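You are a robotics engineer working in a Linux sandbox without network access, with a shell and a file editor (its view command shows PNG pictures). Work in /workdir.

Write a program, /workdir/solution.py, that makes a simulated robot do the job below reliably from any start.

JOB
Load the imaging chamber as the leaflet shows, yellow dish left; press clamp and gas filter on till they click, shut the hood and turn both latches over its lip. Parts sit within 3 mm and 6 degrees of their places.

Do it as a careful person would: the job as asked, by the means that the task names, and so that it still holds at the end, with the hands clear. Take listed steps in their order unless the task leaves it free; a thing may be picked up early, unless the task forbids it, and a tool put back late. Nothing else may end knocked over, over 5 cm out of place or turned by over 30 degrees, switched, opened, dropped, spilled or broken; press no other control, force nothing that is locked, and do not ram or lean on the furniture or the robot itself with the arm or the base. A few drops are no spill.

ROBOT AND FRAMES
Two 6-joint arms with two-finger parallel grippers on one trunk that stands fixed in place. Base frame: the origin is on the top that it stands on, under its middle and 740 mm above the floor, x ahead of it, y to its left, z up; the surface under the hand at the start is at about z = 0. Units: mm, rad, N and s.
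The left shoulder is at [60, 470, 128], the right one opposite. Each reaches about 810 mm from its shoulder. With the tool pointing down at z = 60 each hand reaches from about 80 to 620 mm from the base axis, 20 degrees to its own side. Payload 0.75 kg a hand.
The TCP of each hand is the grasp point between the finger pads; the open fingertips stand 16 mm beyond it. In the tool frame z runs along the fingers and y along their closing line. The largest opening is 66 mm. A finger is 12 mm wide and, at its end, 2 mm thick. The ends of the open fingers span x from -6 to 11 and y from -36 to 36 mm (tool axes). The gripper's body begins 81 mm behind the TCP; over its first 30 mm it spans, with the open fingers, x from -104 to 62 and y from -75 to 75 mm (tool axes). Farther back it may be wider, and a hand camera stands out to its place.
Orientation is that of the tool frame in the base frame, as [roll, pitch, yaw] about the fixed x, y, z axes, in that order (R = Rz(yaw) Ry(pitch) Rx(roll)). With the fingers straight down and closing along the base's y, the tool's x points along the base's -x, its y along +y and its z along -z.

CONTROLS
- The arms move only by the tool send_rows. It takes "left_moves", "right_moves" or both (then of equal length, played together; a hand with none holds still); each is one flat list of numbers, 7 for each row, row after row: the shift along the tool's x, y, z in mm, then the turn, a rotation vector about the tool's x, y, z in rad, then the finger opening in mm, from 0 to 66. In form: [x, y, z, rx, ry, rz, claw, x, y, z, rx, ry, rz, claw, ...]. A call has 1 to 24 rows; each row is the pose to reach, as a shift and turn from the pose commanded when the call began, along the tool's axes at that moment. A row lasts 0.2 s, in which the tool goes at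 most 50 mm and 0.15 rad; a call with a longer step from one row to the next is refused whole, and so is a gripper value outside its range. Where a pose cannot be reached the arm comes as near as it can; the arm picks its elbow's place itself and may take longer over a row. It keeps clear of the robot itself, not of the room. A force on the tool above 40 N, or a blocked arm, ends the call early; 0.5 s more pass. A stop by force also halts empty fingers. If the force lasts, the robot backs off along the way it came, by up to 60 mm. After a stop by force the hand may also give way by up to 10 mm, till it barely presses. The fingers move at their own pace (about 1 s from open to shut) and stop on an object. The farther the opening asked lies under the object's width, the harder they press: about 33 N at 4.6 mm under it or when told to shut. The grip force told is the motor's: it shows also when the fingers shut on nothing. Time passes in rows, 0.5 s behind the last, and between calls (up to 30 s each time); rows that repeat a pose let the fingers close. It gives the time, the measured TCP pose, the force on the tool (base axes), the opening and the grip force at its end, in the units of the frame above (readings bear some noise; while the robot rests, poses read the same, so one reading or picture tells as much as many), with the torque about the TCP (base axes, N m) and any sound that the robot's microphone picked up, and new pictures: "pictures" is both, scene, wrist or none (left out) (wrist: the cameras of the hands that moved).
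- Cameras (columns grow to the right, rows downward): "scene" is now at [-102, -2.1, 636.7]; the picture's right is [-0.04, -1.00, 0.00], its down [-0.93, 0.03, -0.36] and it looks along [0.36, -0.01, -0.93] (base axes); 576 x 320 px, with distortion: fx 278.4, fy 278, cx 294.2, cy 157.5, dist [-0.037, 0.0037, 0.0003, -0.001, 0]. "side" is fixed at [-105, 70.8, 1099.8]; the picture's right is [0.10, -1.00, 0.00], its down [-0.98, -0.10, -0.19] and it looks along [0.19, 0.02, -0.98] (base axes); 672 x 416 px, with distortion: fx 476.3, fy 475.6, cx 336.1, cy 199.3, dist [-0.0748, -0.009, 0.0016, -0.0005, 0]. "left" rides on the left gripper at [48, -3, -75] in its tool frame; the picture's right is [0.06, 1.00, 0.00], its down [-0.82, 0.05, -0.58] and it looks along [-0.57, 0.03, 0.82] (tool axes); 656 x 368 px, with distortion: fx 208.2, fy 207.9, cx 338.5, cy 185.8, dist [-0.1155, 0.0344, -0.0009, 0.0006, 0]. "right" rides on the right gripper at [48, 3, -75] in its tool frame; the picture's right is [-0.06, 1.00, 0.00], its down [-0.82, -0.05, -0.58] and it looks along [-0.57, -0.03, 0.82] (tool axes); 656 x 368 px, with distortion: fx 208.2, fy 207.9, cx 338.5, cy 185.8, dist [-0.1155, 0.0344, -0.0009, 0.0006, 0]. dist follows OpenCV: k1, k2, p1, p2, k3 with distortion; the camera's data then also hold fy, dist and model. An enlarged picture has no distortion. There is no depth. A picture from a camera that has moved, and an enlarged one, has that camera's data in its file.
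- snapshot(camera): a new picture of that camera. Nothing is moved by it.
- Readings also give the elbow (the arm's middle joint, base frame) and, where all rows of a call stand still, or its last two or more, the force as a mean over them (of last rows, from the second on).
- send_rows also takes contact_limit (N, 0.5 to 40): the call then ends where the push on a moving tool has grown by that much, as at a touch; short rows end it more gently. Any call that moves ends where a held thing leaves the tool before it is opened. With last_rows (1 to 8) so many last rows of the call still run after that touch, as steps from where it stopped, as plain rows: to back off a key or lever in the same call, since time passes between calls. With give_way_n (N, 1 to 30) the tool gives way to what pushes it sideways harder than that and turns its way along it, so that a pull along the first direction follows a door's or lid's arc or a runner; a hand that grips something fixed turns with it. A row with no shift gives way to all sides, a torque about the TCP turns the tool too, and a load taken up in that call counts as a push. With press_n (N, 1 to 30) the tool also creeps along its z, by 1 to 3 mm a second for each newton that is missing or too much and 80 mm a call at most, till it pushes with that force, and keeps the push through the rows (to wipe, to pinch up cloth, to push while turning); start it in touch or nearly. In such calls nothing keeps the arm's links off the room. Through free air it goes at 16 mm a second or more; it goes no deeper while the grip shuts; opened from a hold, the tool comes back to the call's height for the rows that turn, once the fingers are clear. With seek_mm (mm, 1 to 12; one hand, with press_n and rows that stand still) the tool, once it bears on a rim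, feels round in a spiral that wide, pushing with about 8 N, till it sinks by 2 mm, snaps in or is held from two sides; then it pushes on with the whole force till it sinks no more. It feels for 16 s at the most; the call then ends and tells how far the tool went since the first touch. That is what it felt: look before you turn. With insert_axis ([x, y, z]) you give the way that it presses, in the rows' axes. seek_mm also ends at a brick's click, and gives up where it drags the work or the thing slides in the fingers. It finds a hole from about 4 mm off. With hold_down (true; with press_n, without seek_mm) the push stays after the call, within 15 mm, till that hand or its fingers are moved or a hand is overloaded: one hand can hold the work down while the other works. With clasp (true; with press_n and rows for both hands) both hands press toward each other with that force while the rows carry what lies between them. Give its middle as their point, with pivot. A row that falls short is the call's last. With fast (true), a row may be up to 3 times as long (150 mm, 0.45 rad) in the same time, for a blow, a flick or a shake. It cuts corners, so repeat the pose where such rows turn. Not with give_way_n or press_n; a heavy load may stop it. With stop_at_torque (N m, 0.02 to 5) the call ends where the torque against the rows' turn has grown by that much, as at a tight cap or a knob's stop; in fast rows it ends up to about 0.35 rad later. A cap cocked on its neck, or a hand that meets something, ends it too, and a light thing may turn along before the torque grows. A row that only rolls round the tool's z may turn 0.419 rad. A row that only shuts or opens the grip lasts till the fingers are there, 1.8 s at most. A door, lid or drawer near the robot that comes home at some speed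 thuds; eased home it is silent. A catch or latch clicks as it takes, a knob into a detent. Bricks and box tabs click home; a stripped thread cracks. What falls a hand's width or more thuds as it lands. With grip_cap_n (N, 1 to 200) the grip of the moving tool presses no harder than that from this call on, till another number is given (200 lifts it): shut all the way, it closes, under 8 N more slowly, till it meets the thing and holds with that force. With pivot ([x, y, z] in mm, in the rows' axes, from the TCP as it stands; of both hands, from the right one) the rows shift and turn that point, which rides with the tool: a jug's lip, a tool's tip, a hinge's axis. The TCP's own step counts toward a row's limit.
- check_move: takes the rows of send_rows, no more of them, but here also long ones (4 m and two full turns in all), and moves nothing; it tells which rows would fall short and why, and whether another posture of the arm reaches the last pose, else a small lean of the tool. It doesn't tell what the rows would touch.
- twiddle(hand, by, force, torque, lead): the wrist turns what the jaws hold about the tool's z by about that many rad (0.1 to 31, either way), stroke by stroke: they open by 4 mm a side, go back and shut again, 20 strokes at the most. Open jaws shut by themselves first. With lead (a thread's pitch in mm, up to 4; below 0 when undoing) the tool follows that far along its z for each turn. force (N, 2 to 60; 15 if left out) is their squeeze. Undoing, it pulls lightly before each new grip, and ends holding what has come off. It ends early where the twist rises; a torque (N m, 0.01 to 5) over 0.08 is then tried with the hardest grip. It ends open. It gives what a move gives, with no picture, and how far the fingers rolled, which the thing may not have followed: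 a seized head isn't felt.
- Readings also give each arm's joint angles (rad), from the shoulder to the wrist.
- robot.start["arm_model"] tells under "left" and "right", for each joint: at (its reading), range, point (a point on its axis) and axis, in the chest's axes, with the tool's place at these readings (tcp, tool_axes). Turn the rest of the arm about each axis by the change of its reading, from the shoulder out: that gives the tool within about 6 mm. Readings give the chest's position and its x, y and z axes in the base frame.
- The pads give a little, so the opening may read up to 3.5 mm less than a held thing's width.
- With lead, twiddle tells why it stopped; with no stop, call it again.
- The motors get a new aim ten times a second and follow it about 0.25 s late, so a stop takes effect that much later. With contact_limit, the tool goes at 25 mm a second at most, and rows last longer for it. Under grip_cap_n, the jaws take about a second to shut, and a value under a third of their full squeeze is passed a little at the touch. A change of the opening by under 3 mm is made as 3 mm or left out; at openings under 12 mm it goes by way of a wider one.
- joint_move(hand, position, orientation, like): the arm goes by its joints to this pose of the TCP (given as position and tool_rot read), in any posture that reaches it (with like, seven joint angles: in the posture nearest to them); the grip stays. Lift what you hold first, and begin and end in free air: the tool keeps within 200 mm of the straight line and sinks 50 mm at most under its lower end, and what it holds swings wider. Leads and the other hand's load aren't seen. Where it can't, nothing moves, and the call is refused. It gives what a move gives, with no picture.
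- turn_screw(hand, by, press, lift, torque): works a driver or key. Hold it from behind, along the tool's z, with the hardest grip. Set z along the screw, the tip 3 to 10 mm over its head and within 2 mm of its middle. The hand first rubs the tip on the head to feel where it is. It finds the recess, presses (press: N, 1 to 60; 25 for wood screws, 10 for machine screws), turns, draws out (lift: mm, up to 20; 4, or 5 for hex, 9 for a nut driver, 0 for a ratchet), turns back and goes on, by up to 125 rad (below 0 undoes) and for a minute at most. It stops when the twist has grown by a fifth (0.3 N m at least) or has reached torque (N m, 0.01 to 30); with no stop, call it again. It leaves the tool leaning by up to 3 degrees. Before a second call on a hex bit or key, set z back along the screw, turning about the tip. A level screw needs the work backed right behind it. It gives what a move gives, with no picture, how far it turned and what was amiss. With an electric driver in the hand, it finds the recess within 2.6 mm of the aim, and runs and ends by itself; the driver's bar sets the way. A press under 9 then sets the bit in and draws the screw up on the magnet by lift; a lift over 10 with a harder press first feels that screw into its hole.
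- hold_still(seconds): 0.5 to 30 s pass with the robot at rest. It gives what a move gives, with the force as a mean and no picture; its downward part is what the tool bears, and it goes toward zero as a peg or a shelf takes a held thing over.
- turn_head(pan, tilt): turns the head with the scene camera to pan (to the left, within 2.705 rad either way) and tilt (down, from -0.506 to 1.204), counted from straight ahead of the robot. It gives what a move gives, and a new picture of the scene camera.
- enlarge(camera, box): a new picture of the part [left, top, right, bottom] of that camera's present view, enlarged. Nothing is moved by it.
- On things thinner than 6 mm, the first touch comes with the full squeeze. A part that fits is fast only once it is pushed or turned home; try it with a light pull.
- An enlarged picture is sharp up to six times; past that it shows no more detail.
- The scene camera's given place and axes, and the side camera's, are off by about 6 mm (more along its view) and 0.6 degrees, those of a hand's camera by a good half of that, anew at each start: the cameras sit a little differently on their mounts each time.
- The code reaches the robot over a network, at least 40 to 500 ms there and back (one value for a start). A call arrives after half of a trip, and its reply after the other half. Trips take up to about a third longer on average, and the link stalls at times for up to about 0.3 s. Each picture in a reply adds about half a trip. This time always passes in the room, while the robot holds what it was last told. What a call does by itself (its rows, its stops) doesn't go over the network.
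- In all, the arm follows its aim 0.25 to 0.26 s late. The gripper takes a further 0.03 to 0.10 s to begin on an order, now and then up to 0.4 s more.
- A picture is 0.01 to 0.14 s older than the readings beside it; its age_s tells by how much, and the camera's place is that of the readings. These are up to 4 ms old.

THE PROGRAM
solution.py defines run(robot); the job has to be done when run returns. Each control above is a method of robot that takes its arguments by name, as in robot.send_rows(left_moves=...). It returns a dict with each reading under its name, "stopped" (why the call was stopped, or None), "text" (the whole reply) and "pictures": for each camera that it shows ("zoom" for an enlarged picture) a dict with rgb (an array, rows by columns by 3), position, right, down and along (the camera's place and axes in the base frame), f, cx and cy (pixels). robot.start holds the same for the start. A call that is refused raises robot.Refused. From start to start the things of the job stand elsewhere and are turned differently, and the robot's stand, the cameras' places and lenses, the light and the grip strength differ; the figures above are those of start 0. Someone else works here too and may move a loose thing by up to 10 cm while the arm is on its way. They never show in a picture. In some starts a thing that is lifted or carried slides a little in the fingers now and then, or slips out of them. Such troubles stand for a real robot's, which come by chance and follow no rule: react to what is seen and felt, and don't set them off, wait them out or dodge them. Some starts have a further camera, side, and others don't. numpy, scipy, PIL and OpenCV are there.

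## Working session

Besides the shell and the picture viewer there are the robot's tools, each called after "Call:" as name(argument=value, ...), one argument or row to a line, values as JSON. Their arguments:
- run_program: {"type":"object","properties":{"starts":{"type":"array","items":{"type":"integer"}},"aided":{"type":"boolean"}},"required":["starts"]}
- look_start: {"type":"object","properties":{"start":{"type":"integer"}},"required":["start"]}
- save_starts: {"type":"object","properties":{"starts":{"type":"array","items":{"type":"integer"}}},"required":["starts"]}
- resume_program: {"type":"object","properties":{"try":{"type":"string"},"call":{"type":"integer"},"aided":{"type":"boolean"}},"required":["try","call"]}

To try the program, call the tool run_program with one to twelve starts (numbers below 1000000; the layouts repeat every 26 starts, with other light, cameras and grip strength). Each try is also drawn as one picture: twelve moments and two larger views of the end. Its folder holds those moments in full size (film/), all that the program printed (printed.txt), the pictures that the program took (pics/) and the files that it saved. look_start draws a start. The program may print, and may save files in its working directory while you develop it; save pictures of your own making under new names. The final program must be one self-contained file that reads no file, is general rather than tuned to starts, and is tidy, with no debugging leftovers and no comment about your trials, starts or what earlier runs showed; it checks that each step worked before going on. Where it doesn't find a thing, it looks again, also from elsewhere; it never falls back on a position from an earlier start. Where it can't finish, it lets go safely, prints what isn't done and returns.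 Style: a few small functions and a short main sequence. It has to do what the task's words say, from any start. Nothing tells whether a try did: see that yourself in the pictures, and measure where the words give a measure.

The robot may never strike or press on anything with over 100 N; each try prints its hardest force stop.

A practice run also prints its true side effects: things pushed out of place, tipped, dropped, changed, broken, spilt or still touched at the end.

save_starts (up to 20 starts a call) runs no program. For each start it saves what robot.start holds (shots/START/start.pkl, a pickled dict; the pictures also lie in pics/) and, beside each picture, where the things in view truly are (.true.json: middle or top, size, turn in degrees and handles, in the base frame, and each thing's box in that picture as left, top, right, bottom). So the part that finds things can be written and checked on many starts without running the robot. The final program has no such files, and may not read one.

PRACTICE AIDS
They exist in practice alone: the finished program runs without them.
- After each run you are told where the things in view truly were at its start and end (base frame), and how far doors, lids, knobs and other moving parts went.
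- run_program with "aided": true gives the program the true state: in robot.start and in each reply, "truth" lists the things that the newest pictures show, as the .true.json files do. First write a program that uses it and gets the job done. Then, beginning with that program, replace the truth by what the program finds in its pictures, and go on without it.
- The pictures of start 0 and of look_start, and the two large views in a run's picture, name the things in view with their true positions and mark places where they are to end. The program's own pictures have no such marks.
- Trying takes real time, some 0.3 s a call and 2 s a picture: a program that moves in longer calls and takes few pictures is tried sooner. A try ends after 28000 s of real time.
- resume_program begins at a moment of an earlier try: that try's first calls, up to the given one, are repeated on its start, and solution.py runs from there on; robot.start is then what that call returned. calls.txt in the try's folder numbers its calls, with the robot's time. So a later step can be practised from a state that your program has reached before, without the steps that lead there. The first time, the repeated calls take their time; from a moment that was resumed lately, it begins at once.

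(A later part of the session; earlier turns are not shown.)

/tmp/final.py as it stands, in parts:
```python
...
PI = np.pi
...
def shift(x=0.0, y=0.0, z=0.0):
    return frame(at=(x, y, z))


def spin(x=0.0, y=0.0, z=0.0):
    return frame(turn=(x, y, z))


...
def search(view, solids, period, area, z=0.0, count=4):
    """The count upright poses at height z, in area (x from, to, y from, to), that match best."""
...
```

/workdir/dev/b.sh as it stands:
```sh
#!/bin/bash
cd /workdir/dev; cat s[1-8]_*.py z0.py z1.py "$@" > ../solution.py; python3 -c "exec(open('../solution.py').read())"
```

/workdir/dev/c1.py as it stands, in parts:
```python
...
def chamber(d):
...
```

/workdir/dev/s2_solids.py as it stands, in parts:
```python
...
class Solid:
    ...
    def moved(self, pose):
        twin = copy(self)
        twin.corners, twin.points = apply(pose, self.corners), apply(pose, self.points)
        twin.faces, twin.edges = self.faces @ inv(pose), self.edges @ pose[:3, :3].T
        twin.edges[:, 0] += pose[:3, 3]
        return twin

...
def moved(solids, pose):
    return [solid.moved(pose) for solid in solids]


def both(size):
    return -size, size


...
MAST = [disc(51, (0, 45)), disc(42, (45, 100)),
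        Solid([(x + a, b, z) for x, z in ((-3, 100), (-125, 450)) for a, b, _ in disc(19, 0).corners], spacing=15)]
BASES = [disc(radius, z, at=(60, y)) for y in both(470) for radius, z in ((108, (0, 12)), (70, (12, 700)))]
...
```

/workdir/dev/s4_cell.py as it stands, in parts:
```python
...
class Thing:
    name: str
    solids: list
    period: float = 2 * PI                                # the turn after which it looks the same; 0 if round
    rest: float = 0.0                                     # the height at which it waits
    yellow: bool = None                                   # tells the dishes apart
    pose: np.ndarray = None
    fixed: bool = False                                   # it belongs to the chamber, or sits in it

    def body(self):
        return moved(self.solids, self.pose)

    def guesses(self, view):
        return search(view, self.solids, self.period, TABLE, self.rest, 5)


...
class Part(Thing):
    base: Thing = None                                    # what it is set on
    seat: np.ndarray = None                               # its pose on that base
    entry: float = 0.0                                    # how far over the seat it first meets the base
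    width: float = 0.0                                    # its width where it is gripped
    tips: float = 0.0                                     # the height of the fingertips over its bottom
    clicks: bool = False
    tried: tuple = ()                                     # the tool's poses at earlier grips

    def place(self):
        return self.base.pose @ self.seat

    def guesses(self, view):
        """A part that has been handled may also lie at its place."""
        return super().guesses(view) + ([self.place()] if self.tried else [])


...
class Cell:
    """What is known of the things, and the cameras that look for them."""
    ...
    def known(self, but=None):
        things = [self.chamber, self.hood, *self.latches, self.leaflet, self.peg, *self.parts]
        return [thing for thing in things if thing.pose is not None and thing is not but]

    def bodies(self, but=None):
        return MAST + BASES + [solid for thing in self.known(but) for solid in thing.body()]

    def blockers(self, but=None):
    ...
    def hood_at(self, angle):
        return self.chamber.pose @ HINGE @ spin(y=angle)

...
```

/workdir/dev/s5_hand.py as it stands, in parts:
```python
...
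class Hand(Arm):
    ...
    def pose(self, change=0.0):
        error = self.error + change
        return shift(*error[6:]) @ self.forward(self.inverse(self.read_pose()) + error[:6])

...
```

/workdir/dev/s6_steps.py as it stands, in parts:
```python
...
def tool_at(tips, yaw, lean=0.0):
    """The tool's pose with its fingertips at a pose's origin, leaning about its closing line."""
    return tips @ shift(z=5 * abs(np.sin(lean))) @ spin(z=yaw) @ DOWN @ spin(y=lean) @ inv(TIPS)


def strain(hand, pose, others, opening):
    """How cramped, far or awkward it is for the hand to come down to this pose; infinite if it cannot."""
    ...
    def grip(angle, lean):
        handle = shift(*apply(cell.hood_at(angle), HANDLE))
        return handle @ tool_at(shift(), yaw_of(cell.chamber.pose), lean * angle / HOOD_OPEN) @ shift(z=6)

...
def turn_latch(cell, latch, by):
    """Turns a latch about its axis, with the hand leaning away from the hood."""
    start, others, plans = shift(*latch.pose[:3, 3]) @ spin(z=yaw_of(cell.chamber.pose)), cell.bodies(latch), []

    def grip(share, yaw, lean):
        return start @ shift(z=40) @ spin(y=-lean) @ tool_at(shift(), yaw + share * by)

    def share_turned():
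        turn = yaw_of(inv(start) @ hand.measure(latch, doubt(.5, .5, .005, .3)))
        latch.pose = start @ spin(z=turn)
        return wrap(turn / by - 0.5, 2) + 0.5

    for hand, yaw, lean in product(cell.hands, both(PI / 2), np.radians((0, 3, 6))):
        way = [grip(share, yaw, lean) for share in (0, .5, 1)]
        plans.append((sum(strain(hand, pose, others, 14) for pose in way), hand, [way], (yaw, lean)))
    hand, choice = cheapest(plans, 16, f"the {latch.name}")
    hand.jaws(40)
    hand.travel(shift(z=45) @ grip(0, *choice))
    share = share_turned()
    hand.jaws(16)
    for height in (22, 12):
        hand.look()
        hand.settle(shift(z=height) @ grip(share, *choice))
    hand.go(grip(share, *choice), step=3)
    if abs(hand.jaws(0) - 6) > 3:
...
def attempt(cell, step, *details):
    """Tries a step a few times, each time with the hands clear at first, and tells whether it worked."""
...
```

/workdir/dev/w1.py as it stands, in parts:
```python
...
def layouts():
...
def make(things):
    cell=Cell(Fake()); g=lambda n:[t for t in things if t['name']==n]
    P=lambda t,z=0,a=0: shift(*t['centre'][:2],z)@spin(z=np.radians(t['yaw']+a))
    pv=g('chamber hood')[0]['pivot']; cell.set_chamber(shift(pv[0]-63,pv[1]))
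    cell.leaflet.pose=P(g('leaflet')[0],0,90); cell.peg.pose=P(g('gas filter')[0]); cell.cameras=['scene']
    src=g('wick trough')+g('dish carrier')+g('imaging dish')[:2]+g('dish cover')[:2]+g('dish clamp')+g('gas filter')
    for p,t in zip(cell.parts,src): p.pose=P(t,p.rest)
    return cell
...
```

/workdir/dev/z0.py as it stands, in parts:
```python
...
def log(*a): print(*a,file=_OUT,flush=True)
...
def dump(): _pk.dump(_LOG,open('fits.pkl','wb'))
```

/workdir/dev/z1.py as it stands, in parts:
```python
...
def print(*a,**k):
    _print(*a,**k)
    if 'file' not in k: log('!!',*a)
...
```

Call:
run_program(
  starts=[0],
  aided=true,
)

```text
start 0: the program ran to its end; ended at 36 s after 160 calls; force stops 0; side effects: none; picture: runs/039_start0/film.png
truly, at the start (base frame, mm): wick trough middle [270.0, 264.0, 10.0], turned -84.0 degrees; dish carrier middle [160.0, 316.0, 17.0], turned -97.0 degrees; imaging dish middle [65.0, -191.0, 7.0], turned -87.0 degrees; dish cover middle [148.0, -149.0, 5.0], turned -57.0 degrees; imaging dish middle [51.0, -98.0, 7.0], turned -87.0 degrees; dish cover middle [208.0, -230.0, 5.0], turned -61.0 degrees; dish clamp middle [10.0, 288.0, 8.0], turned -57.0 degrees; gas filter middle [260.0, -126.0, 24.0], turned -76.0 degrees; chamber hood middle [266.0, 70.0, 85.0], turned to 105.0 degrees (shut 0.0, open 105.0); leaflet middle [423.0, 340.0, 133.0], turned -88.0 degrees; filter peg middle [260.0, -126.0, 7.0], turned -76.0 degrees; right hood latch middle [87.0, 14.0, 38.0], turned to 0.0 degrees (shut 90.0, open 0.0); left hood latch middle [87.0, 126.0, 38.0], turned to 0.0 degrees (shut 90.0, open 0.0)
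truly, at the end (base frame, mm): wick trough middle [270.0, 264.0, 10.0], turned -84.0 degrees; dish carrier middle [160.0, 316.0, 17.0], turned -97.0 degrees; imaging dish middle [65.0, -191.0, 7.0], turned -87.0 degrees; dish cover middle [148.0, -149.0, 5.0], turned -57.0 degrees; imaging dish middle [51.0, -98.0, 7.0], turned -87.0 degrees; dish cover middle [208.0, -230.0, 5.0], turned -61.0 degrees; dish clamp middle [10.0, 288.0, 8.0], turned -57.0 degrees; gas filter middle [260.0, -126.0, 24.0], turned -76.0 degrees; chamber hood middle [266.0, 70.0, 85.0], turned to 105.0 degrees (shut 0.0, open 105.0); leaflet middle [423.0, 340.0, 133.0], turned -88.0 degrees; filter peg middle [260.0, -126.0, 7.0], turned -76.0 degrees; right hood latch middle [87.0, 14.0, 38.0], turned to 0.0 degrees (shut 90.0, open 0.0); left hood latch middle [87.0, 126.0, 38.0], turned to 0.0 degrees (shut 90.0, open 0.0)
truly, parts that move: chamber hood turns from 0 (shut) to 105 (open) degrees: 105 at the start, 105 to 105 on the way, 105 at the end; right hood latch turns from 90 (shut) to 0 (open) degrees: 0 at the start, 0 to 0 on the way, 0 at the end; left hood latch turns from 90 (shut) to 0 (open) degrees: 0 at the start, 0 to 0 on the way, 0 at the end
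4 (row 4: the arm would meet the robot's body; short by 1.0 mm and 0.262 rad; no clear
(87, 15) right 40 0 -10 0 spare 0.5 row 2, 3 (row 2: the arm would meet the robot's body; short by 4.0 mm and 0.0 rad; another
(87, 15) right 40 0 -10 1 spare -16 row 4 (row 4: the arm would meet the robot's body; short by 1.0 mm and 0.157 rad; no clear
(87, 15) right 43 -3 -10 0 spare 5.0 row 2 (row 2: the arm would meet the robot's body; short by 5.0 mm and 0.0 rad; another po
(87, -35) left 40 0 0 0 spare 6.5 row 3, 4 (row 3: the arm would meet the robot's body; short by 2.0 mm and 0.75 rad; anothe
(87, -35) left 43 0 0 0 spare 8.0 row 3, 4 (row 3: the arm would meet the robot's body; short by 3.0 mm and 0.785 rad; anoth
(87, -35) left 43 -3 0 0 spare 11.0 row 2, 3 (row 2: the arm would meet the robot's body; short by 4.0 mm and 0.0 rad; another
(87, -35) left 40 0 10 1 spare 9.5 row 2, 3 (row 2: the arm would meet the robot's body; short by 5.0 mm and 0.0 rad; another
(87, -35) left 40 0 10 0 spare 9.5 row 2, 3 (row 2: the arm would meet the robot's body; short by 5.0 mm and 0.0 rad; another
(87, -35) left 40 0 -10 0 spare 0.5 row 3, 4 (row 3: the arm would meet the robot's body; short by 1.0 mm and 0.75 rad; anothe
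(87, -35) left 40 0 -10 1 spare 2.0 row 2, 3, 4 (row 2: the arm would meet the robot's body; short by 5.0 mm and 0.0 rad; anot
(87, -35) left 43 -3 10 0 spare 12.5 row 3 (row 3: the arm would meet the robot's body; short by 4.0 mm and 0.785 rad; another 
(87, -35) right 40 0 0 0 spare -16 row 4 (row 4: the arm would meet the robot's body; short by 1.0 mm and 0.506 rad; another 
(87, -35) right 43 0 0 0 spare -16 row 4 (row 4: the arm would meet the robot's body; short by 1.0 mm and 0.471 rad; another 
(87, -35) right 43 -3 0 0 spare -8.5 row 4 (row 4: the arm would meet the robot's body; short by 1.0 mm and 0.454 rad; another 
(87, -35) right 40 0 10 1 spare -16 row 4 (row 4: the arm would meet the robot's body; short by 2.0 mm and 0.593 rad; another 
(87, -35) right 40 0 10 0 spare -16 row 4 (row 4: the arm would meet the robot's body; short by 3.0 mm and 0.646 rad; no clear
(87, -35) right 40 0 -10 0 spare 9.5 row 2 (row 2: the arm would meet the robot's body; short by 5.0 mm and 0.0 rad; another po
(87, -35) right 40 0 -10 1 spare -16 row 4 (row 4: the arm would meet the robot's body; short by 1.0 mm and 0.175 rad; another 
(87, -35) right 43 -3 -10 0 spare 15.5 row 2 (row 2: the arm would meet the robot's body; short by 6.0 mm and 0.0 rad; another po
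```

```bash
cd /workdir; cut -c1-150 runs/039_start0/printed.txt | head -16; grep -n "turn_latch\|let_go\|>> " runs/038_start84/log.txt | tail -8; awk '/>> turn_latch right/{c++} c>=1' runs/038_start84/log.txt | cut -c1-150 | head -40
```

```text
(87, 15) left 40 0 0 0 spare -2.5 row 3 (row 3: the arm would meet the robot's body; short by 1.0 mm and 0.401 rad; another 
(87, 15) left 43 0 0 0 spare -1.0 row 3, 4 (row 3: the arm would meet the robot's body; short by 1.0 mm and 0.436 rad; anoth
(87, 15) left 43 -3 0 0 spare 0.5 row 3, 4 (row 3: the arm would meet the robot's body; short by 1.0 mm and 0.576 rad; anoth
(87, 15) left 40 0 10 1 spare -1.0 row 3, 4 (row 3: the arm would meet the robot's body; short by 2.0 mm and 0.541 rad; anoth
(87, 15) left 40 0 10 0 spare 0.5 row 3, 4 (row 3: the arm would meet the robot's body; short by 4.0 mm and 0.803 rad; anoth
(87, 15) left 40 0 -10 0 spare -5.5 row 3, 4 (row 3: the arm would meet the robot's body; short by 0.0 mm and 0.349 rad; anoth
(87, 15) left 40 0 -10 1 spare -4.0 row 3, 4 (row 3: the arm would meet the robot's body; short by 1.0 mm and 0.349 rad; anoth
(87, 15) left 43 -3 10 0 spare 2.0 row 3, 4 (row 3: the arm would meet the robot's body; short by 4.0 mm and 0.785 rad; anoth
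(87, 15) right 40 0 0 0 spare -16 row 4 (row 4: the arm would meet the robot's body; short by 0.0 mm and 0.175 rad; no clear
(87, 15) right 43 0 0 0 spare -16 row 4 (row 4: the arm would meet the robot's body; short by 0.0 mm and 0.175 rad; no clear
(87, 15) right 43 -3 0 0 spare -13.0 row 4 (row 4: the arm would meet the robot's body; short by 0.0 mm and 0.07 rad; no clear 
(87, 15) right 40 0 10 1 spare -16 row 4 (row 4: the arm would meet the robot's body; short by 1.0 mm and 0.192 rad; no clear
(87, 15) right 40 0 10 0 spare -16 row 4 (row 4: the arm would meet the robot's body; short by 1.0 mm and 0.262 rad; no clear
(87, 15) right 40 0 -10 0 spare 0.5 row 2, 3 (row 2: the arm would meet the robot's body; short by 4.0 mm and 0.0 rad; another
(87, 15) right 40 0 -10 1 spare -16 row 4 (row 4: the arm would meet the robot's body; short by 1.0 mm and 0.157 rad; no clear
(87, 15) right 43 -3 -10 0 spare 5.0 row 2 (row 2: the arm would meet the robot's body; short by 5.0 mm and 0.0 rad; another po
813:>> hood_angle
816:>> let_go
820:>> turn_latch left latch
841:>> let_go
849:>> let_go
853:>> turn_latch right latch
881:>> let_go
888:>> let_go
>> turn_latch right latch
   reaches left [87.5 19.1 56. ] 12 False
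   reaches left [87.5 19.1 56. ] 6 False
   reaches left [86.7 19.1 56. ] 12 False
   reaches left [86.7 19.1 56. ] 6 False
   reaches left [87.5 19.1 56. ] 0 True
left t=859 rows 1 at [252.6 475.2 258.7] F [-3.6  0.8 -5.1] open 39.9 
left t=867 rows 28 at [ 87.6  21.3 114.9] F [-0.7 14.9 -3.9] open 39.9 
left t=868 rows 1 at [ 87.5  21.1 115.1] F [-0.6 13.6 -2.1] open 39.9 
    fit 212 marks q=0.89 n=114 d=[ 1.  -0.1 -0.3] [ 0. -0.  0.]
  look err [ 0.3  0.3 -0.8 -2.1  0.7 -0.8] [ 3.6 10.9 -0.9]
    fit 213 LATCH q=0.95 n=64 d=[ 0.  -0.1 -0. ] [0.  0.  0.5]
left t=870 rows 1 at [ 85.9  20.8 115. ] F [-0.9 13.3 -2.9] open 15.9 
left t=872 rows 1 at [ 85.9  20.6 115.1] F [-0.5 12.3 -3.1] open 15.9 
    fit 214 marks q=0.91 n=155 d=[-0.1 -0.1 -0. ] [0.  0.1 0.1]
  look err [ 0.2  0.3 -0.8 -2.   0.7 -0.7] [ 3.6 11.1 -1. ]
left t=875 rows 11 at [86.6 19.6 78.3] F [ 0.  -2.6  5.5] open 15.9 
left t=878 rows 6 at [87.7 20.  76.2] F [-0.5  2.6  2.1] open 15.9 
left t=880 rows 7 at [87.1 19.4 78.7] F [-1.  -1.3  4.8] open 15.9 
  settled miss [ 0.4 -0.2 -0.7] [0.2 0.1 0. ] sag [  1.2 -13.6 -10.1  -0.1   0.9   0.8]
left t=881 rows 1 at [87.1 19.5 78.3] F [ 0.1 -1.6  4.6] open 15.9 
    fit 215 marks q=0.89 n=134 d=[-0.2 -0.2 -0. ] [-0.  -0.  -0.1]
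  look err [ 0.3  0.3 -0.8 -2.   0.8 -0.7] [ 3.6 10.9 -0.9]
left t=884 rows 6 at [87.6 18.9 68.1] F [ 0.2 -2.7  4.8] open 15.9 
  settled miss [-0.   0.2 -0.1] [0.3 0.1 0. ] sag [  1.5 -12.2 -12.   -0.8   3.9   1.2]
left t=886 rows 6 at [87.2 20.  53.8] F [-1.4  4.7  3.3] open 15.9 
left t=887 rows 1 at [87.6 19.8 53.6] F [ 0.2 -2.1  6.2] open 6.9 
left t=892 rows 21 at [90.3 22.5 53.6] F [ 0.5 -7.4 -5.1] open 6.9 
>> let_go
left t=894 rows 1 at [90.3 22.5 53.6] F [-0.9 -9.5 -3.3] open 15.0 
left t=896 rows 7 at [90.5 22.8 75.1] F [ 0.  -1.7 -6.7] open 15.0 
left t=897 rows 1 at [90.5 22.6 75.6] F [-0.1 -1.6 -7.3] open 15.0 
    fit 216 marks q=0.89 n=168 d=[1.2 0.9 0.2] [ 0.2 -0.2 -0.1]
  look err [ 0.2  0.3 -0.8 -2.2  0.6 -0.8] [ 3.6 10.9 -1. ]
    fit 217 LATCH q=0.95 n=64 d=[0.3 0.2 0.1] [-0.1  0.1  0.1]
>> let_go
left t=899 rows 1 at [89.7 21.6 76.7] F [-0.6  0.  -7.3] open 24.0 
left t=902 rows 6 at [89.4 21.5 98.8] F [-1.  -1.5 -7.8] open 24.0 
left t=909 rows 28 at [249.9 469.1 260.7] F [-6.3  0.3 -7.8] open 24.0 
!! The chamber is loaded, shut and latched.
```

```bash
cd /workdir; python3 - <<'E'
import glob,re,numpy as np
for f in sorted(glob.glob('runs/03[2-8]_*/log.txt')):
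    L=open(f).read().split('\n'); out=[]
    for i,l in enumerate(L):
        if l.startswith('>> turn_latch'):
            for j in range(i+1,min(i+60,len(L))):
                if L[j].startswith('>> '): break
                if 'rows 21' in L[j] and re.search(r'open [4-8]\.',L[j]):
                    g=lambda s:(np.array(re.search(r'at \[(.*?)\]',s)[1].split(),float),np.array(re.search(r'F \[(.*?)\]',s)[1].split(),float))
                    out.append('%s z %.1f %.1f %.1f F %s'%(L[j][0],g(L[j-2])[0][2],g(L[j-1])[0][2],g(L[j])[0][2],g(L[j])[1]))
    print(f[5:16],*out)
E
```

```text
032_start11 l z 55.6 55.5 55.1 F [ 0.3 -9.9 -1.4] l z 58.5 58.3 58.8 F [  2.2 -15.1   2.9]
032_start31 l z 54.8 54.7 54.4 F [ 0.3 -9.8 -6.2] r z 55.1 55.0 54.5 F [ 1.8 11.5 -0.9]
032_start32 l z 56.6 56.4 56.0 F [-1.5 -8.8 -2.6] l z 57.2 56.8 56.9 F [ 1.2 -8.1 -0.7]
032_start37 l z 56.7 56.4 56.1 F [  0.4 -11.5   0.5] l z 55.9 55.7 56.3 F [ 0.8 -9.3 -1.1]
033_start11 l z 55.7 55.6 55.3 F [  1.2 -10.1  -0.5] l z 56.3 55.8 56.1 F [ 1.5 -2.6 -3. ]
033_start63 l z 55.8 55.4 54.8 F [  0.7 -14.1  -2.5] l z 55.1 54.4 54.9 F [  3.3 -12.1  -2.9]
034_start33
034_start34
035_start33 l z 57.2 57.2 56.8 F [ 0.3 -7.5 -1.2] l z 56.4 55.1 55.1 F [ 1.3 -0.8 -4.9]
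035_start34 l z 56.4 56.2 55.7 F [  1.9 -11.7  -4. ] l z 57.3 57.4 57.6 F [  2.3 -15.6   2.2]
035_start35 l z 55.6 55.3 55.2 F [ -2.2 -12.3  -3.2] l z 55.5 55.0 54.9 F [  1.3 -15.    0.9]
036_start35 l z 56.0 55.2 55.0 F [-0.6 -9.3 -6.8] l z 56.3 55.7 55.9 F [  2.2 -13.    1. ]
036_start36 l z 55.1 55.1 54.9 F [  1.3 -11.8  -5.3] l z 56.8 55.8 56.3 F [  4.1 -16.8   0.6]
036_start38 l z 56.3 56.2 55.6 F [ 0.4 -5.1 -3.8] l z 57.7 57.0 57.6 F [  2.3 -14.1   1.8]
036_start52 l z 55.5 55.4 55.1 F [ -1.4 -10.8  -2.6] l z 56.3 56.0 55.9 F [ 0.8 -6.5 -4.7]
036_start53 r z 56.5 53.7 54.1 F [ 0.3 22.3 -0.5] l z 56.6 56.2 56.2 F [  2.4 -14.1   1.9]
036_start54 l z 54.4 54.2 54.0 F [ -1.5 -12.6  -5.6] l z 56.7 55.3 55.4 F [ 0.4 -9.8 -1.5]
036_start55 l z 56.3 56.1 55.3 F [ 0.  -6.6 -4.5] l z 56.5 55.7 56.2 F [ 2.1 -4.6 -3.8]
036_start56 l z 56.8 56.7 55.7 F [ -0.6 -11.2  -3.7] l z 57.4 57.2 57.0 F [ 1.1 -1.  -2.1]
037_start57 l z 55.3 55.2 54.8 F [-0.5 -7.6 -3.3] r z 56.4 56.3 55.5 F [ 2.8 13.6 -2.7]
037_start58 l z 56.2 55.9 55.5 F [-1.7 -8.  -2.7] l z 56.5 55.1 55.0 F [ 1.2 -6.9 -5.4]
037_start59 l z 55.3 55.1 54.6 F [ 1.8 -9.2 -4.9] r z 55.6 55.0 54.8 F [ 1.4  5.4 -5.1]
037_start60 l z 55.8 55.3 54.9 F [ -0.3 -12.5  -2.5] l z 56.9 56.6 56.8 F [  2.9 -10.9  -3. ]
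037_start61
037_start62 l z 55.5 55.3 54.8 F [ 2.8 -9.9 -5.6] r z 56.2 55.1 54.9 F [ 1.7  9.1 -2.5]
037_start64 l z 56.1 56.1 55.6 F [ 0.7 -9.4 -2.8] l z 55.5 54.6 55.1 F [  2.6 -14.1  -1.9]
037_start79 r z 55.0 53.9 54.0 F [-0.5 19.   1.7] l z 57.4 57.0 57.0 F [ 0.6 -4.6 -1. ]
037_start80 l z 55.7 55.5 55.1 F [-0.3 -6.7 -6.7] l z 55.1 54.9 55.0 F [  1.7 -10.6  -3.6]
037_start82 l z 56.8 56.5 56.2 F [-2.4 -9.2 -2.2] l z 56.6 56.1 56.2 F [ 0.5 -9.8 -1.8]
038_start60 l z 55.7 53.4 53.4 F [  1.3 -15.4  -5.8] r z 55.5 55.0 54.9 F [ 1.1 10.  -1.6]
038_start61 l z 57.0 56.0 55.7 F [-0.4 -6.1 -3.4]
038_start62 l z 56.3 56.2 55.9 F [ 2.2 -8.4 -2. ] r z 55.7 55.5 54.9 F [ 0.9 12.2 -0.6]
038_start79 r z 55.6 55.1 55.3 F [ 0.2 22.1 -2.6] l z 57.6 57.2 57.2 F [  2.1 -11.6  -1.7]
038_start83 l z 55.1 55.1 54.7 F [ 0.8 -7.3 -6.3] r z 56.3 56.0 55.6 F [ 1.9 13.7 -0.4]
038_start84 l z 54.8 54.7 54.4 F [ 0.4 -9.9 -4.8] l z 53.8 53.6 53.6 F [ 0.5 -7.4 -5.1]
038_start85 l z 56.9 56.5 56.0 F [-0.1 -8.5 -2.1] l z 56.0 54.1 54.1 F [  3.6 -18.6  -0.6]
038_start86 l z 56.1 56.0 55.3 F [ 0.1 -4.8 -4. ] l z 56.0 55.5 56.0 F [ 1.9 -9.8 -1. ]
```

```bash
cd /workdir/dev; python3 - <<'E'
def sub(f,a,b):
    s=open(f).read(); assert s.count(a)==1,(f,a,s.count(a)); open(f,'w').write(s.replace(a,b))
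sub('s6_steps.py','''    """Turns a latch about its axis, with the hand leaning away from the hood."""''','''    """Turns a latch about its axis, with the hand leaning so that it stays clear of hood and mast."""''')
sub('s6_steps.py','''    def grip(share, yaw, lean):
        return start @ shift(z=40) @ spin(y=-lean) @ tool_at(shift(), yaw + share * by)
''','''    def grip(share, yaw, lean, tilt):
        return start @ shift(z=42) @ spin(y=-lean) @ tool_at(shift(), yaw + share * by, tilt)
''')
sub('s6_steps.py','''    for hand, yaw, lean in product(cell.hands, both(PI / 2), np.radians((0, 3, 6))):
        way = [grip(share, yaw, lean) for share in (0, .5, 1)]
        plans.append((sum(strain(hand, pose, others, 14) for pose in way), hand, [way], (yaw, lean)))
    hand, choice = cheapest(plans, 16, f"the {latch.name}")
''','''    for hand, *choice in product(cell.hands, both(PI / 2), np.radians((-3, 0, 3, 6)), np.radians((0, -10, 10))):
        way = [grip(share, *choice) for share in (0, .4, 1)]
        cost = sum(strain(hand, pose, others, opening) for pose, opening in zip(way, (14, 7, 14)))
        plans.append((cost + 300 * (abs(choice[2]) + latch.tried.count(choice)), hand, [way], choice))
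    hand, choice = cheapest(plans, 16, f"the {latch.name}")
    latch.tried += (choice,)
''')
sub('s4_cell.py','''    fixed: bool = False                                   # it belongs to the chamber, or sits in it
''','''    fixed: bool = False                                   # it belongs to the chamber, or sits in it
    tried: tuple = ()                                     # earlier grips on it
''')
sub('s4_cell.py','''    tried: tuple = ()                                     # the tool's poses at earlier grips
''','')
sub('s4_cell.py','''        return MAST + BASES + [solid for thing in self.known(but) for solid in thing.body()]
''','''        """All that a hand may run into. The errors of the shoulders' places tell where the robot itself stands."""
        stand = shift(*np.mean([hand.error[6:] for hand in self.hands], axis=0))
        return moved(MAST + BASES, stand) + [solid for thing in self.known(but) for solid in thing.body()]
''')
E
cat > w6.py <<'E'
from w1 import *
L=layouts()
def cheapest(plans,o,w):
    for p in sorted(plans,key=lambda p:p[0])[:14]: print('   %.0f'%p[0],p[1].side,np.degrees(p[3]))
    raise Trouble
for n,k in ((0,1),(1,1),(1,0),(0,0),(3,1)):
    cell=make(L[n]); 
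    for p in cell.parts: p.pose,p.fixed=p.place(),True
    cell.hood.pose=cell.hood_at(0)
    print(cell.chamber.pose[:2,3],k); t=time.time()
    import st; st.cheapest=cheapest
    with suppress(Trouble): turn_latch(cell,cell.latches[k],both(PI/2)[k])
    print(time.time()-t)
E
python3 w6.py
```

```text
[165.  70.] 1
   305 left [-90.   0.   0.]
   401 left [-90.   3.   0.]
   455 left [-90.   3.  10.]
   551 right [ 90.   3. -10.]
   818 left [-90.  -3.   0.]
   938 left [-90.   0.  10.]
   938 left [-90.  -3. -10.]
   941 right [ 90.   0. -10.]
   1072 left [-90.   6.  10.]
   1487 right [ 90.  -3. -10.]
   1489 left [-90.  -3.  10.]
   1668 left [-90.   0. -10.]
   1724 left [-90.   6.   0.]
   inf left [-90.   3. -10.]
0.4431929588317871
[165.  20.] 1
   266 left [-90.   0.   0.]
   278 left [-90.   3.   0.]
   321 left [-90.   6.  10.]
   364 left [-90.   3.  10.]
   413 right [ 90.   3. -10.]
   418 left [-90.   0. -10.]
   815 left [-90.  -3.   0.]
   840 left [-90.  -3. -10.]
   891 left [-90.   6.   0.]
   922 left [-90.   0.  10.]
   925 right [ 90.   0. -10.]
   947 right [ 90.   6. -10.]
   1132 left [-90.   3. -10.]
   1471 right [90. -3.  0.]
0.43926095962524414
[165.  20.] 0
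   180 right [90.  6.  0.]
   216 right [90.  3.  0.]
   227 right [ 90.   6. -10.]
   229 right [ 90.   3. -10.]
   256 right [ 90.   0. -10.]
   260 right [90.  0.  0.]
   282 left [-90.   0.   0.]
   304 left [-90.   3.   0.]
   310 left [-90.   6. -10.]
   363 left [-90.   3. -10.]
   793 right [ 90.  -3. -10.]
   813 left [-90.  -3.   0.]
   815 right [90. -3.  0.]
   857 left [-90.  -3.  10.]
0.41236305236816406
[165.  70.] 0
   179 left [-90.   6.   0.]
   213 left [-90.   6.  10.]
   214 left [-90.   3.   0.]
   226 left [-90.   3.  10.]
   256 left [-90.   0.  10.]
   258 left [-90.   0.   0.]
   310 left [-90.   6. -10.]
   363 left [-90.   3. -10.]
   793 left [-90.  -3.  10.]
   813 left [-90.  -3.   0.]
   921 left [-90.   0. -10.]
   1487 left [-90.  -3. -10.]
   inf left [90. -3.  0.]
   inf left [ 90.  -3. -10.]
0.24299383163452148
[215.  20.] 1
   179 right [90.  6.  0.]
   180 left [-90.   6.   0.]
   203 left [-90.   6. -10.]
   214 right [90.  3.  0.]
   216 left [-90.   3.   0.]
   226 left [-90.   3. -10.]
   256 left [-90.   0. -10.]
   258 right [90.  0.  0.]
   260 right [90.  3. 10.]
   260 right [90.  0. 10.]
   260 left [-90.   0.   0.]
   310 right [ 90.   6. -10.]
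   311 left [-90.   6.  10.]
   312 right [90.  6. 10.]
0.3837592601776123
```

```bash
cd /workdir/dev; cat > zq.py <<'E'

_cheapest=cheapest
_K=[0]
def cheapest(plans,opening,what):
    if 'right latch' in what and _K[0] is not None:
        want=(('right',-3,-10),('left',-3,10),('right',3,-10),('left',0,0))[_K[0]]; _K[0]=None
        plans=[(0,*p[1:]) for p in plans if (p[1].side,*np.degrees(p[3][1:]).round())==want and p[3][0]*p[1].sign<0]
        print('forced',want)
    return _cheapest(plans,opening,what)
def run(robot):
    cell=Cell(robot); _K[0]=int(abs(robot.start['left_position'][0])*10)%3
    try:
        attempt(cell,Cell.set_up); attempt(cell,Cell.survey); attempt(cell,shut_hood)
        for latch,by in zip(cell.latches,both(PI/2)): attempt(cell,turn_latch,latch,by)
        attempt(cell,clear_hands)
    finally: dump()
E
./b.sh zq.py
```

```text
(no output)
```

Call:
run_program(
  starts=[61,84,58,32,54,56],
  aided=true,
)

```text
start 61: the program ran to its end; ended at 227 s after 119 calls; force stops 0; side effects: none; picture: runs/040_start61/film.png
truly, at the start (base frame, mm): wick trough middle [237.0, 330.0, 10.0], turned -79.0 degrees; dish carrier middle [150.0, 306.0, 17.0], turned -97.0 degrees; imaging dish middle [-3.0, -167.0, 7.0], turned -80.0 degrees; dish cover middle [157.0, -150.0, 5.0], turned -90.0 degrees; imaging dish middle [92.0, -132.0, 7.0], turned -114.0 degrees; dish cover middle [22.0, -90.0, 5.0], turned -73.0 degrees; dish clamp middle [7.0, 206.0, 8.0], turned -76.0 degrees; gas filter middle [280.0, -200.0, 24.0], turned -107.0 degrees; leaflet middle [402.0, 367.0, 133.0], turned -92.0 degrees; filter peg middle [280.0, -200.0, 7.0], turned -107.0 degrees; chamber hood middle [266.0, 70.0, 85.0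], turned to 105.0 degrees (shut 0.0, open 105.0)
truly, at the end (base frame, mm): wick trough middle [237.0, 330.0, 10.0], turned -79.0 degrees; dish carrier middle [150.0, 306.0, 17.0], turned -97.0 degrees; imaging dish middle [-3.0, -167.0, 7.0], turned -80.0 degrees; dish cover middle [157.0, -150.0, 5.0], turned -90.0 degrees; imaging dish middle [92.0, -132.0, 7.0], turned -114.0 degrees; dish cover middle [22.0, -90.0, 5.0], turned -73.0 degrees; dish clamp middle [7.0, 206.0, 8.0], turned -76.0 degrees; gas filter middle [280.0, -200.0, 24.0], turned -107.0 degrees; leaflet middle [402.0, 367.0, 133.0], turned -92.0 degrees; filter peg middle [280.0, -200.0, 7.0], turned -107.0 degrees; left hood latch middle [88.0, 125.0, 38.0], turned to 90.0 degrees (shut 90.0, open 0.0)
truly, parts that move: chamber hood turns from 0 (shut) to 105 (open) degrees: 105 at the start, -0 to 105 on the way, -0 at the end; left hood latch turns from 90 (shut) to 0 (open) degrees: 0 at the start, 0 to 90 on the way, 90 at the end; right hood latch turns from 90 (shut) to 0 (open) degrees: 0 at the start, 0 to 90 on the way, 90 at the end
forced ('right', 3, -10)
no hand reaches the right latch

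start 84: the program ran to its end; ended at 269 s after 130 calls; force stops 0; side effects: none; picture: runs/040_start84/film.png
truly, at the start (base frame, mm): wick trough middle [261.0, 282.0, 10.0], turned -90.0 degrees; dish carrier middle [144.0, 277.0, 17.0], turned -82.0 degrees; imaging dish middle [53.0, -254.0, 7.0], turned -99.0 degrees; dish cover middle [218.0, -136.0, 5.0], turned -72.0 degrees; imaging dish middle [92.0, -104.0, 7.0], turned -107.0 degrees; dish cover middle [225.0, -219.0, 5.0], turned -91.0 degrees; dish clamp middle [25.0, 293.0, 8.0], turned -59.0 degrees; gas filter middle [307.0, -167.0, 24.0], turned -61.0 degrees; leaflet middle [401.0, 338.0, 133.0], turned -92.0 degrees; chamber hood middle [266.0, 70.0, 85.0], turned to 105.0 degrees (shut 0.0, open 105.0); filter peg middle [307.0, -167.0, 7.0], turned -61.0 degrees; left hood latch middle [87.0, 126.0, 38.0], turned to 0.0 degrees (shut 90.0, open 0.0)
truly, at the end (base frame, mm): wick trough middle [261.0, 282.0, 10.0], turned -90.0 degrees; dish carrier middle [144.0, 277.0, 17.0], turned -82.0 degrees; imaging dish middle [53.0, -254.0, 7.0], turned -99.0 degrees; dish cover middle [218.0, -136.0, 5.0], turned -72.0 degrees; imaging dish middle [92.0, -104.0, 7.0], turned -107.0 degrees; dish cover middle [225.0, -219.0, 5.0], turned -91.0 degrees; dish clamp middle [25.0, 293.0, 8.0], turned -59.0 degrees; gas filter middle [307.0, -167.0, 24.0], turned -61.0 degrees; leaflet middle [401.0, 338.0, 133.0], turned -92.0 degrees; filter peg middle [307.0, -167.0, 7.0], turned -61.0 degrees; left hood latch middle [88.0, 125.0, 38.0], turned to 90.0 degrees (shut 90.0, open 0.0)
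truly, parts that move: chamber hood turns from 0 (shut) to 105 (open) degrees: 105 at the start, -0 to 105 on the way, -0 at the end; left hood latch turns from 90 (shut) to 0 (open) degrees: 0 at the start, 0 to 90 on the way, 90 at the end; right hood latch turns from 90 (shut) to 0 (open) degrees: 0 at the start, 0 to 90 on the way, 90 at the end
forced ('right', 3, -10)
the right hand was stopped: out of reach

start 58: the program ran to its end; ended at 230 s after 142 calls; force stops 0; side effects: none; picture: runs/040_start58/film.png
truly, at the start (base frame, mm): wick trough middle [261.0, 282.0, 10.0], turned -91.0 degrees; dish carrier middle [145.0, 277.0, 17.0], turned -82.0 degrees; imaging dish middle [53.0, -254.0, 7.0], turned -99.0 degrees; dish cover middle [218.0, -136.0, 5.0], turned -72.0 degrees; imaging dish middle [92.0, -104.0, 7.0], turned -107.0 degrees; dish cover middle [225.0, -219.0, 5.0], turned -91.0 degrees; dish clamp middle [25.0, 292.0, 8.0], turned -59.0 degrees; gas filter middle [307.0, -167.0, 24.0], turned -61.0 degrees; chamber hood middle [266.0, 70.0, 85.0], turned to 105.0 degrees (shut 0.0, open 105.0); leaflet middle [401.0, 338.0, 133.0], turned -92.0 degrees; right hood latch middle [87.0, 14.0, 38.0], turned to 0.0 degrees (shut 90.0, open 0.0); filter peg middle [307.0, -167.0, 7.0], turned -61.0 degrees; left hood latch middle [87.0, 126.0, 38.0], turned to 0.0 degrees (shut 90.0, open 0.0)
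truly, at the end (base frame, mm): wick trough middle [261.0, 282.0, 10.0], turned -91.0 degrees; dish carrier middle [145.0, 277.0, 17.0], turned -82.0 degrees; imaging dish middle [53.0, -254.0, 7.0], turned -99.0 degrees; dish cover middle [218.0, -136.0, 5.0], turned -72.0 degrees; imaging dish middle [92.0, -104.0, 7.0], turned -107.0 degrees; dish cover middle [225.0, -219.0, 5.0], turned -91.0 degrees; dish clamp middle [25.0, 292.0, 8.0], turned -59.0 degrees; gas filter middle [307.0, -167.0, 24.0], turned -61.0 degrees; leaflet middle [401.0, 338.0, 133.0], turned -92.0 degrees; filter peg middle [307.0, -167.0, 7.0], turned -61.0 degrees; left hood latch middle [88.0, 125.0, 38.0], turned to 90.0 degrees (shut 90.0, open 0.0)
truly, parts that move: chamber hood turns from 0 (shut) to 105 (open) degrees: 105 at the start, -0 to 105 on the way, -0 at the end; right hood latch turns from 90 (shut) to 0 (open) degrees: 0 at the start, 0 to 90 on the way, 90 at the end; left hood latch turns from 90 (shut) to 0 (open) degrees: 0 at the start, 0 to 90 on the way, 90 at the end
forced ('left', -3, 10)
the left hand was stopped: stopped in row 12 (left hand): the arm was blocked (hand on something outside); the commanded pose is now the measured one

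start 32: the program ran to its end; ended at 245 s after 134 calls; force stops 0; side effects: none; picture: runs/040_start32/film.png
truly, at the start (base frame, mm): wick trough middle [261.0, 282.0, 10.0], turned -91.0 degrees; dish carrier middle [145.0, 277.0, 17.0], turned -82.0 degrees; imaging dish middle [53.0, -254.0, 7.0], turned -99.0 degrees; dish cover middle [218.0, -136.0, 5.0], turned -72.0 degrees; imaging dish middle [92.0, -104.0, 7.0], turned -107.0 degrees; dish cover middle [225.0, -219.0, 5.0], turned -91.0 degrees; dish clamp middle [25.0, 292.0, 8.0], turned -59.0 degrees; gas filter middle [307.0, -167.0, 24.0], turned -61.0 degrees; chamber hood middle [266.0, 70.0, 85.0], turned to 105.0 degrees (shut 0.0, open 105.0); leaflet middle [401.0, 338.0, 133.0], turned -92.0 degrees; filter peg middle [307.0, -167.0, 7.0], turned -61.0 degrees; right hood latch middle [87.0, 14.0, 38.0], turned to 0.0 degrees (shut 90.0, open 0.0); left hood latch middle [87.0, 126.0, 38.0], turned to 0.0 degrees (shut 90.0, open 0.0)
truly, at the end (base frame, mm): wick trough middle [261.0, 282.0, 10.0], turned -91.0 degrees; dish carrier middle [145.0, 277.0, 17.0], turned -82.0 degrees; imaging dish middle [53.0, -254.0, 7.0], turned -99.0 degrees; dish cover middle [218.0, -136.0, 5.0], turned -72.0 degrees; imaging dish middle [92.0, -104.0, 7.0], turned -107.0 degrees; dish cover middle [225.0, -219.0, 5.0], turned -91.0 degrees; dish clamp middle [25.0, 292.0, 8.0], turned -59.0 degrees; gas filter middle [307.0, -167.0, 24.0], turned -61.0 degrees; leaflet middle [401.0, 338.0, 133.0], turned -92.0 degrees; filter peg middle [307.0, -167.0, 7.0], turned -61.0 degrees; left hood latch middle [88.0, 125.0, 38.0], turned to 90.0 degrees (shut 90.0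, open 0.0)
truly, parts that move: chamber hood turns from 0 (shut) to 105 (open) degrees: 105 at the start, -0 to 105 on the way, -0 at the end; right hood latch turns from 90 (shut) to 0 (open) degrees: 0 at the start, 0 to 90 on the way, 90 at the end; left hood latch turns from 90 (shut) to 0 (open) degrees: 0 at the start, 0 to 90 on the way, 90 at the end
forced ('right', 3, -10)
the right hand was stopped: out of reach

start 54: the program ran to its end; ended at 201 s after 127 calls; force stops 0; side effects: none; picture: runs/040_start54/film.png
truly, at the start (base frame, mm): wick trough middle [260.0, 280.0, 10.0], turned -92.0 degrees; dish carrier middle [155.0, 281.0, 17.0], turned -107.0 degrees; imaging dish middle [8.0, -217.0, 7.0], turned -100.0 degrees; dish cover middle [158.0, -110.0, 5.0], turned -101.0 degrees; imaging dish middle [9.0, -129.0, 7.0], turned -115.0 degrees; dish cover middle [212.0, -211.0, 5.0], turned -102.0 degrees; dish clamp middle [11.0, 239.0, 8.0], turned -70.0 degrees; gas filter middle [306.0, -193.0, 24.0], turned -81.0 degrees; leaflet middle [394.0, 328.0, 133.0], turned -90.0 degrees; filter peg middle [306.0, -193.0, 7.0], turned -81.0 degrees; chamber hood middle [266.0, 70.0, 85.0], turned to 105.0 degrees (shut 0.0, open 105.0); left hood latch middle [87.0, 126.0, 38.0], turned to 0.0 degrees (shut 90.0, open 0.0)
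truly, at the end (base frame, mm): wick trough middle [260.0, 280.0, 10.0], turned -92.0 degrees; dish carrier middle [155.0, 281.0, 17.0], turned -107.0 degrees; imaging dish middle [8.0, -217.0, 7.0], turned -100.0 degrees; dish cover middle [158.0, -110.0, 5.0], turned -101.0 degrees; imaging dish middle [9.0, -129.0, 7.0], turned -115.0 degrees; dish cover middle [212.0, -211.0, 5.0], turned -102.0 degrees; dish clamp middle [11.0, 239.0, 8.0], turned -70.0 degrees; gas filter middle [306.0, -193.0, 24.0], turned -81.0 degrees; leaflet middle [394.0, 328.0, 133.0], turned -90.0 degrees; filter peg middle [306.0, -193.0, 7.0], turned -81.0 degrees; left hood latch middle [88.0, 125.0, 38.0], turned to 90.0 degrees (shut 90.0, open 0.0)
truly, parts that move: chamber hood turns from 0 (shut) to 105 (open) degrees: 105 at the start, -0 to 105 on the way, -0 at the end; left hood latch turns from 90 (shut) to 0 (open) degrees: 0 at the start, 0 to 90 on the way, 90 at the end; right hood latch turns from 90 (shut) to 0 (open) degrees: 0 at the start, 0 to 90 on the way, 90 at the end
forced ('right', 3, -10)
no hand reaches the right latch

start 56: the program ran to its end; ended at 232 s after 136 calls; force stops 0; side effects: none; picture: runs/040_start56/film.png
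truly, at the start (base frame, mm): wick trough middle [240.0, 294.0, 10.0], turned -81.0 degrees; dish carrier middle [141.0, 305.0, 17.0], turned -81.0 degrees; imaging dish middle [36.0, -251.0, 7.0], turned -88.0 degrees; dish cover middle [136.0, -123.0, 5.0], turned -83.0 degrees; imaging dish middle [53.0, -165.0, 7.0], turned -64.0 degrees; dish cover middle [232.0, -248.0, 5.0], turned -62.0 degrees; dish clamp middle [16.0, 290.0, 8.0], turned -94.0 degrees; gas filter middle [297.0, -145.0, 24.0], turned -105.0 degrees; chamber hood middle [266.0, 70.0, 85.0], turned to 105.0 degrees (shut 0.0, open 105.0); filter peg middle [297.0, -145.0, 7.0], turned -105.0 degrees; right hood latch middle [87.0, 14.0, 38.0], turned to 0.0 degrees (shut 90.0, open 0.0); leaflet middle [394.0, 403.0, 133.0], turned -91.0 degrees; left hood latch middle [87.0, 126.0, 38.0], turned to 0.0 degrees (shut 90.0, open 0.0)
truly, at the end (base frame, mm): wick trough middle [240.0, 294.0, 10.0], turned -81.0 degrees; dish carrier middle [141.0, 305.0, 17.0], turned -81.0 degrees; imaging dish middle [36.0, -251.0, 7.0], turned -88.0 degrees; dish cover middle [136.0, -123.0, 5.0], turned -83.0 degrees; imaging dish middle [53.0, -165.0, 7.0], turned -64.0 degrees; dish cover middle [232.0, -248.0, 5.0], turned -62.0 degrees; dish clamp middle [16.0, 290.0, 8.0], turned -94.0 degrees; gas filter middle [297.0, -145.0, 24.0], turned -105.0 degrees; leaflet middle [394.0, 403.0, 133.0], turned -91.0 degrees; filter peg middle [297.0, -145.0, 7.0], turned -105.0 degrees; left hood latch middle [88.0, 125.0, 38.0], turned to 90.0 degrees (shut 90.0, open 0.0)
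truly, parts that move: chamber hood turns from 0 (shut) to 105 (open) degrees: 105 at the start, -0 to 105 on the way, -0 at the end; right hood latch turns from 90 (shut) to 0 (open) degrees: 0 at the start, 0 to 90 on the way, 90 at the end; left hood latch turns from 90 (shut) to 0 (open) degrees: 0 at the start, 0 to 90 on the way, 90 at the end
forced ('left', -3, 10)
the left hand was stopped: stopped in row 12 (left hand): the arm was blocked (hand on something outside); the commanded pose is now the measured one
```

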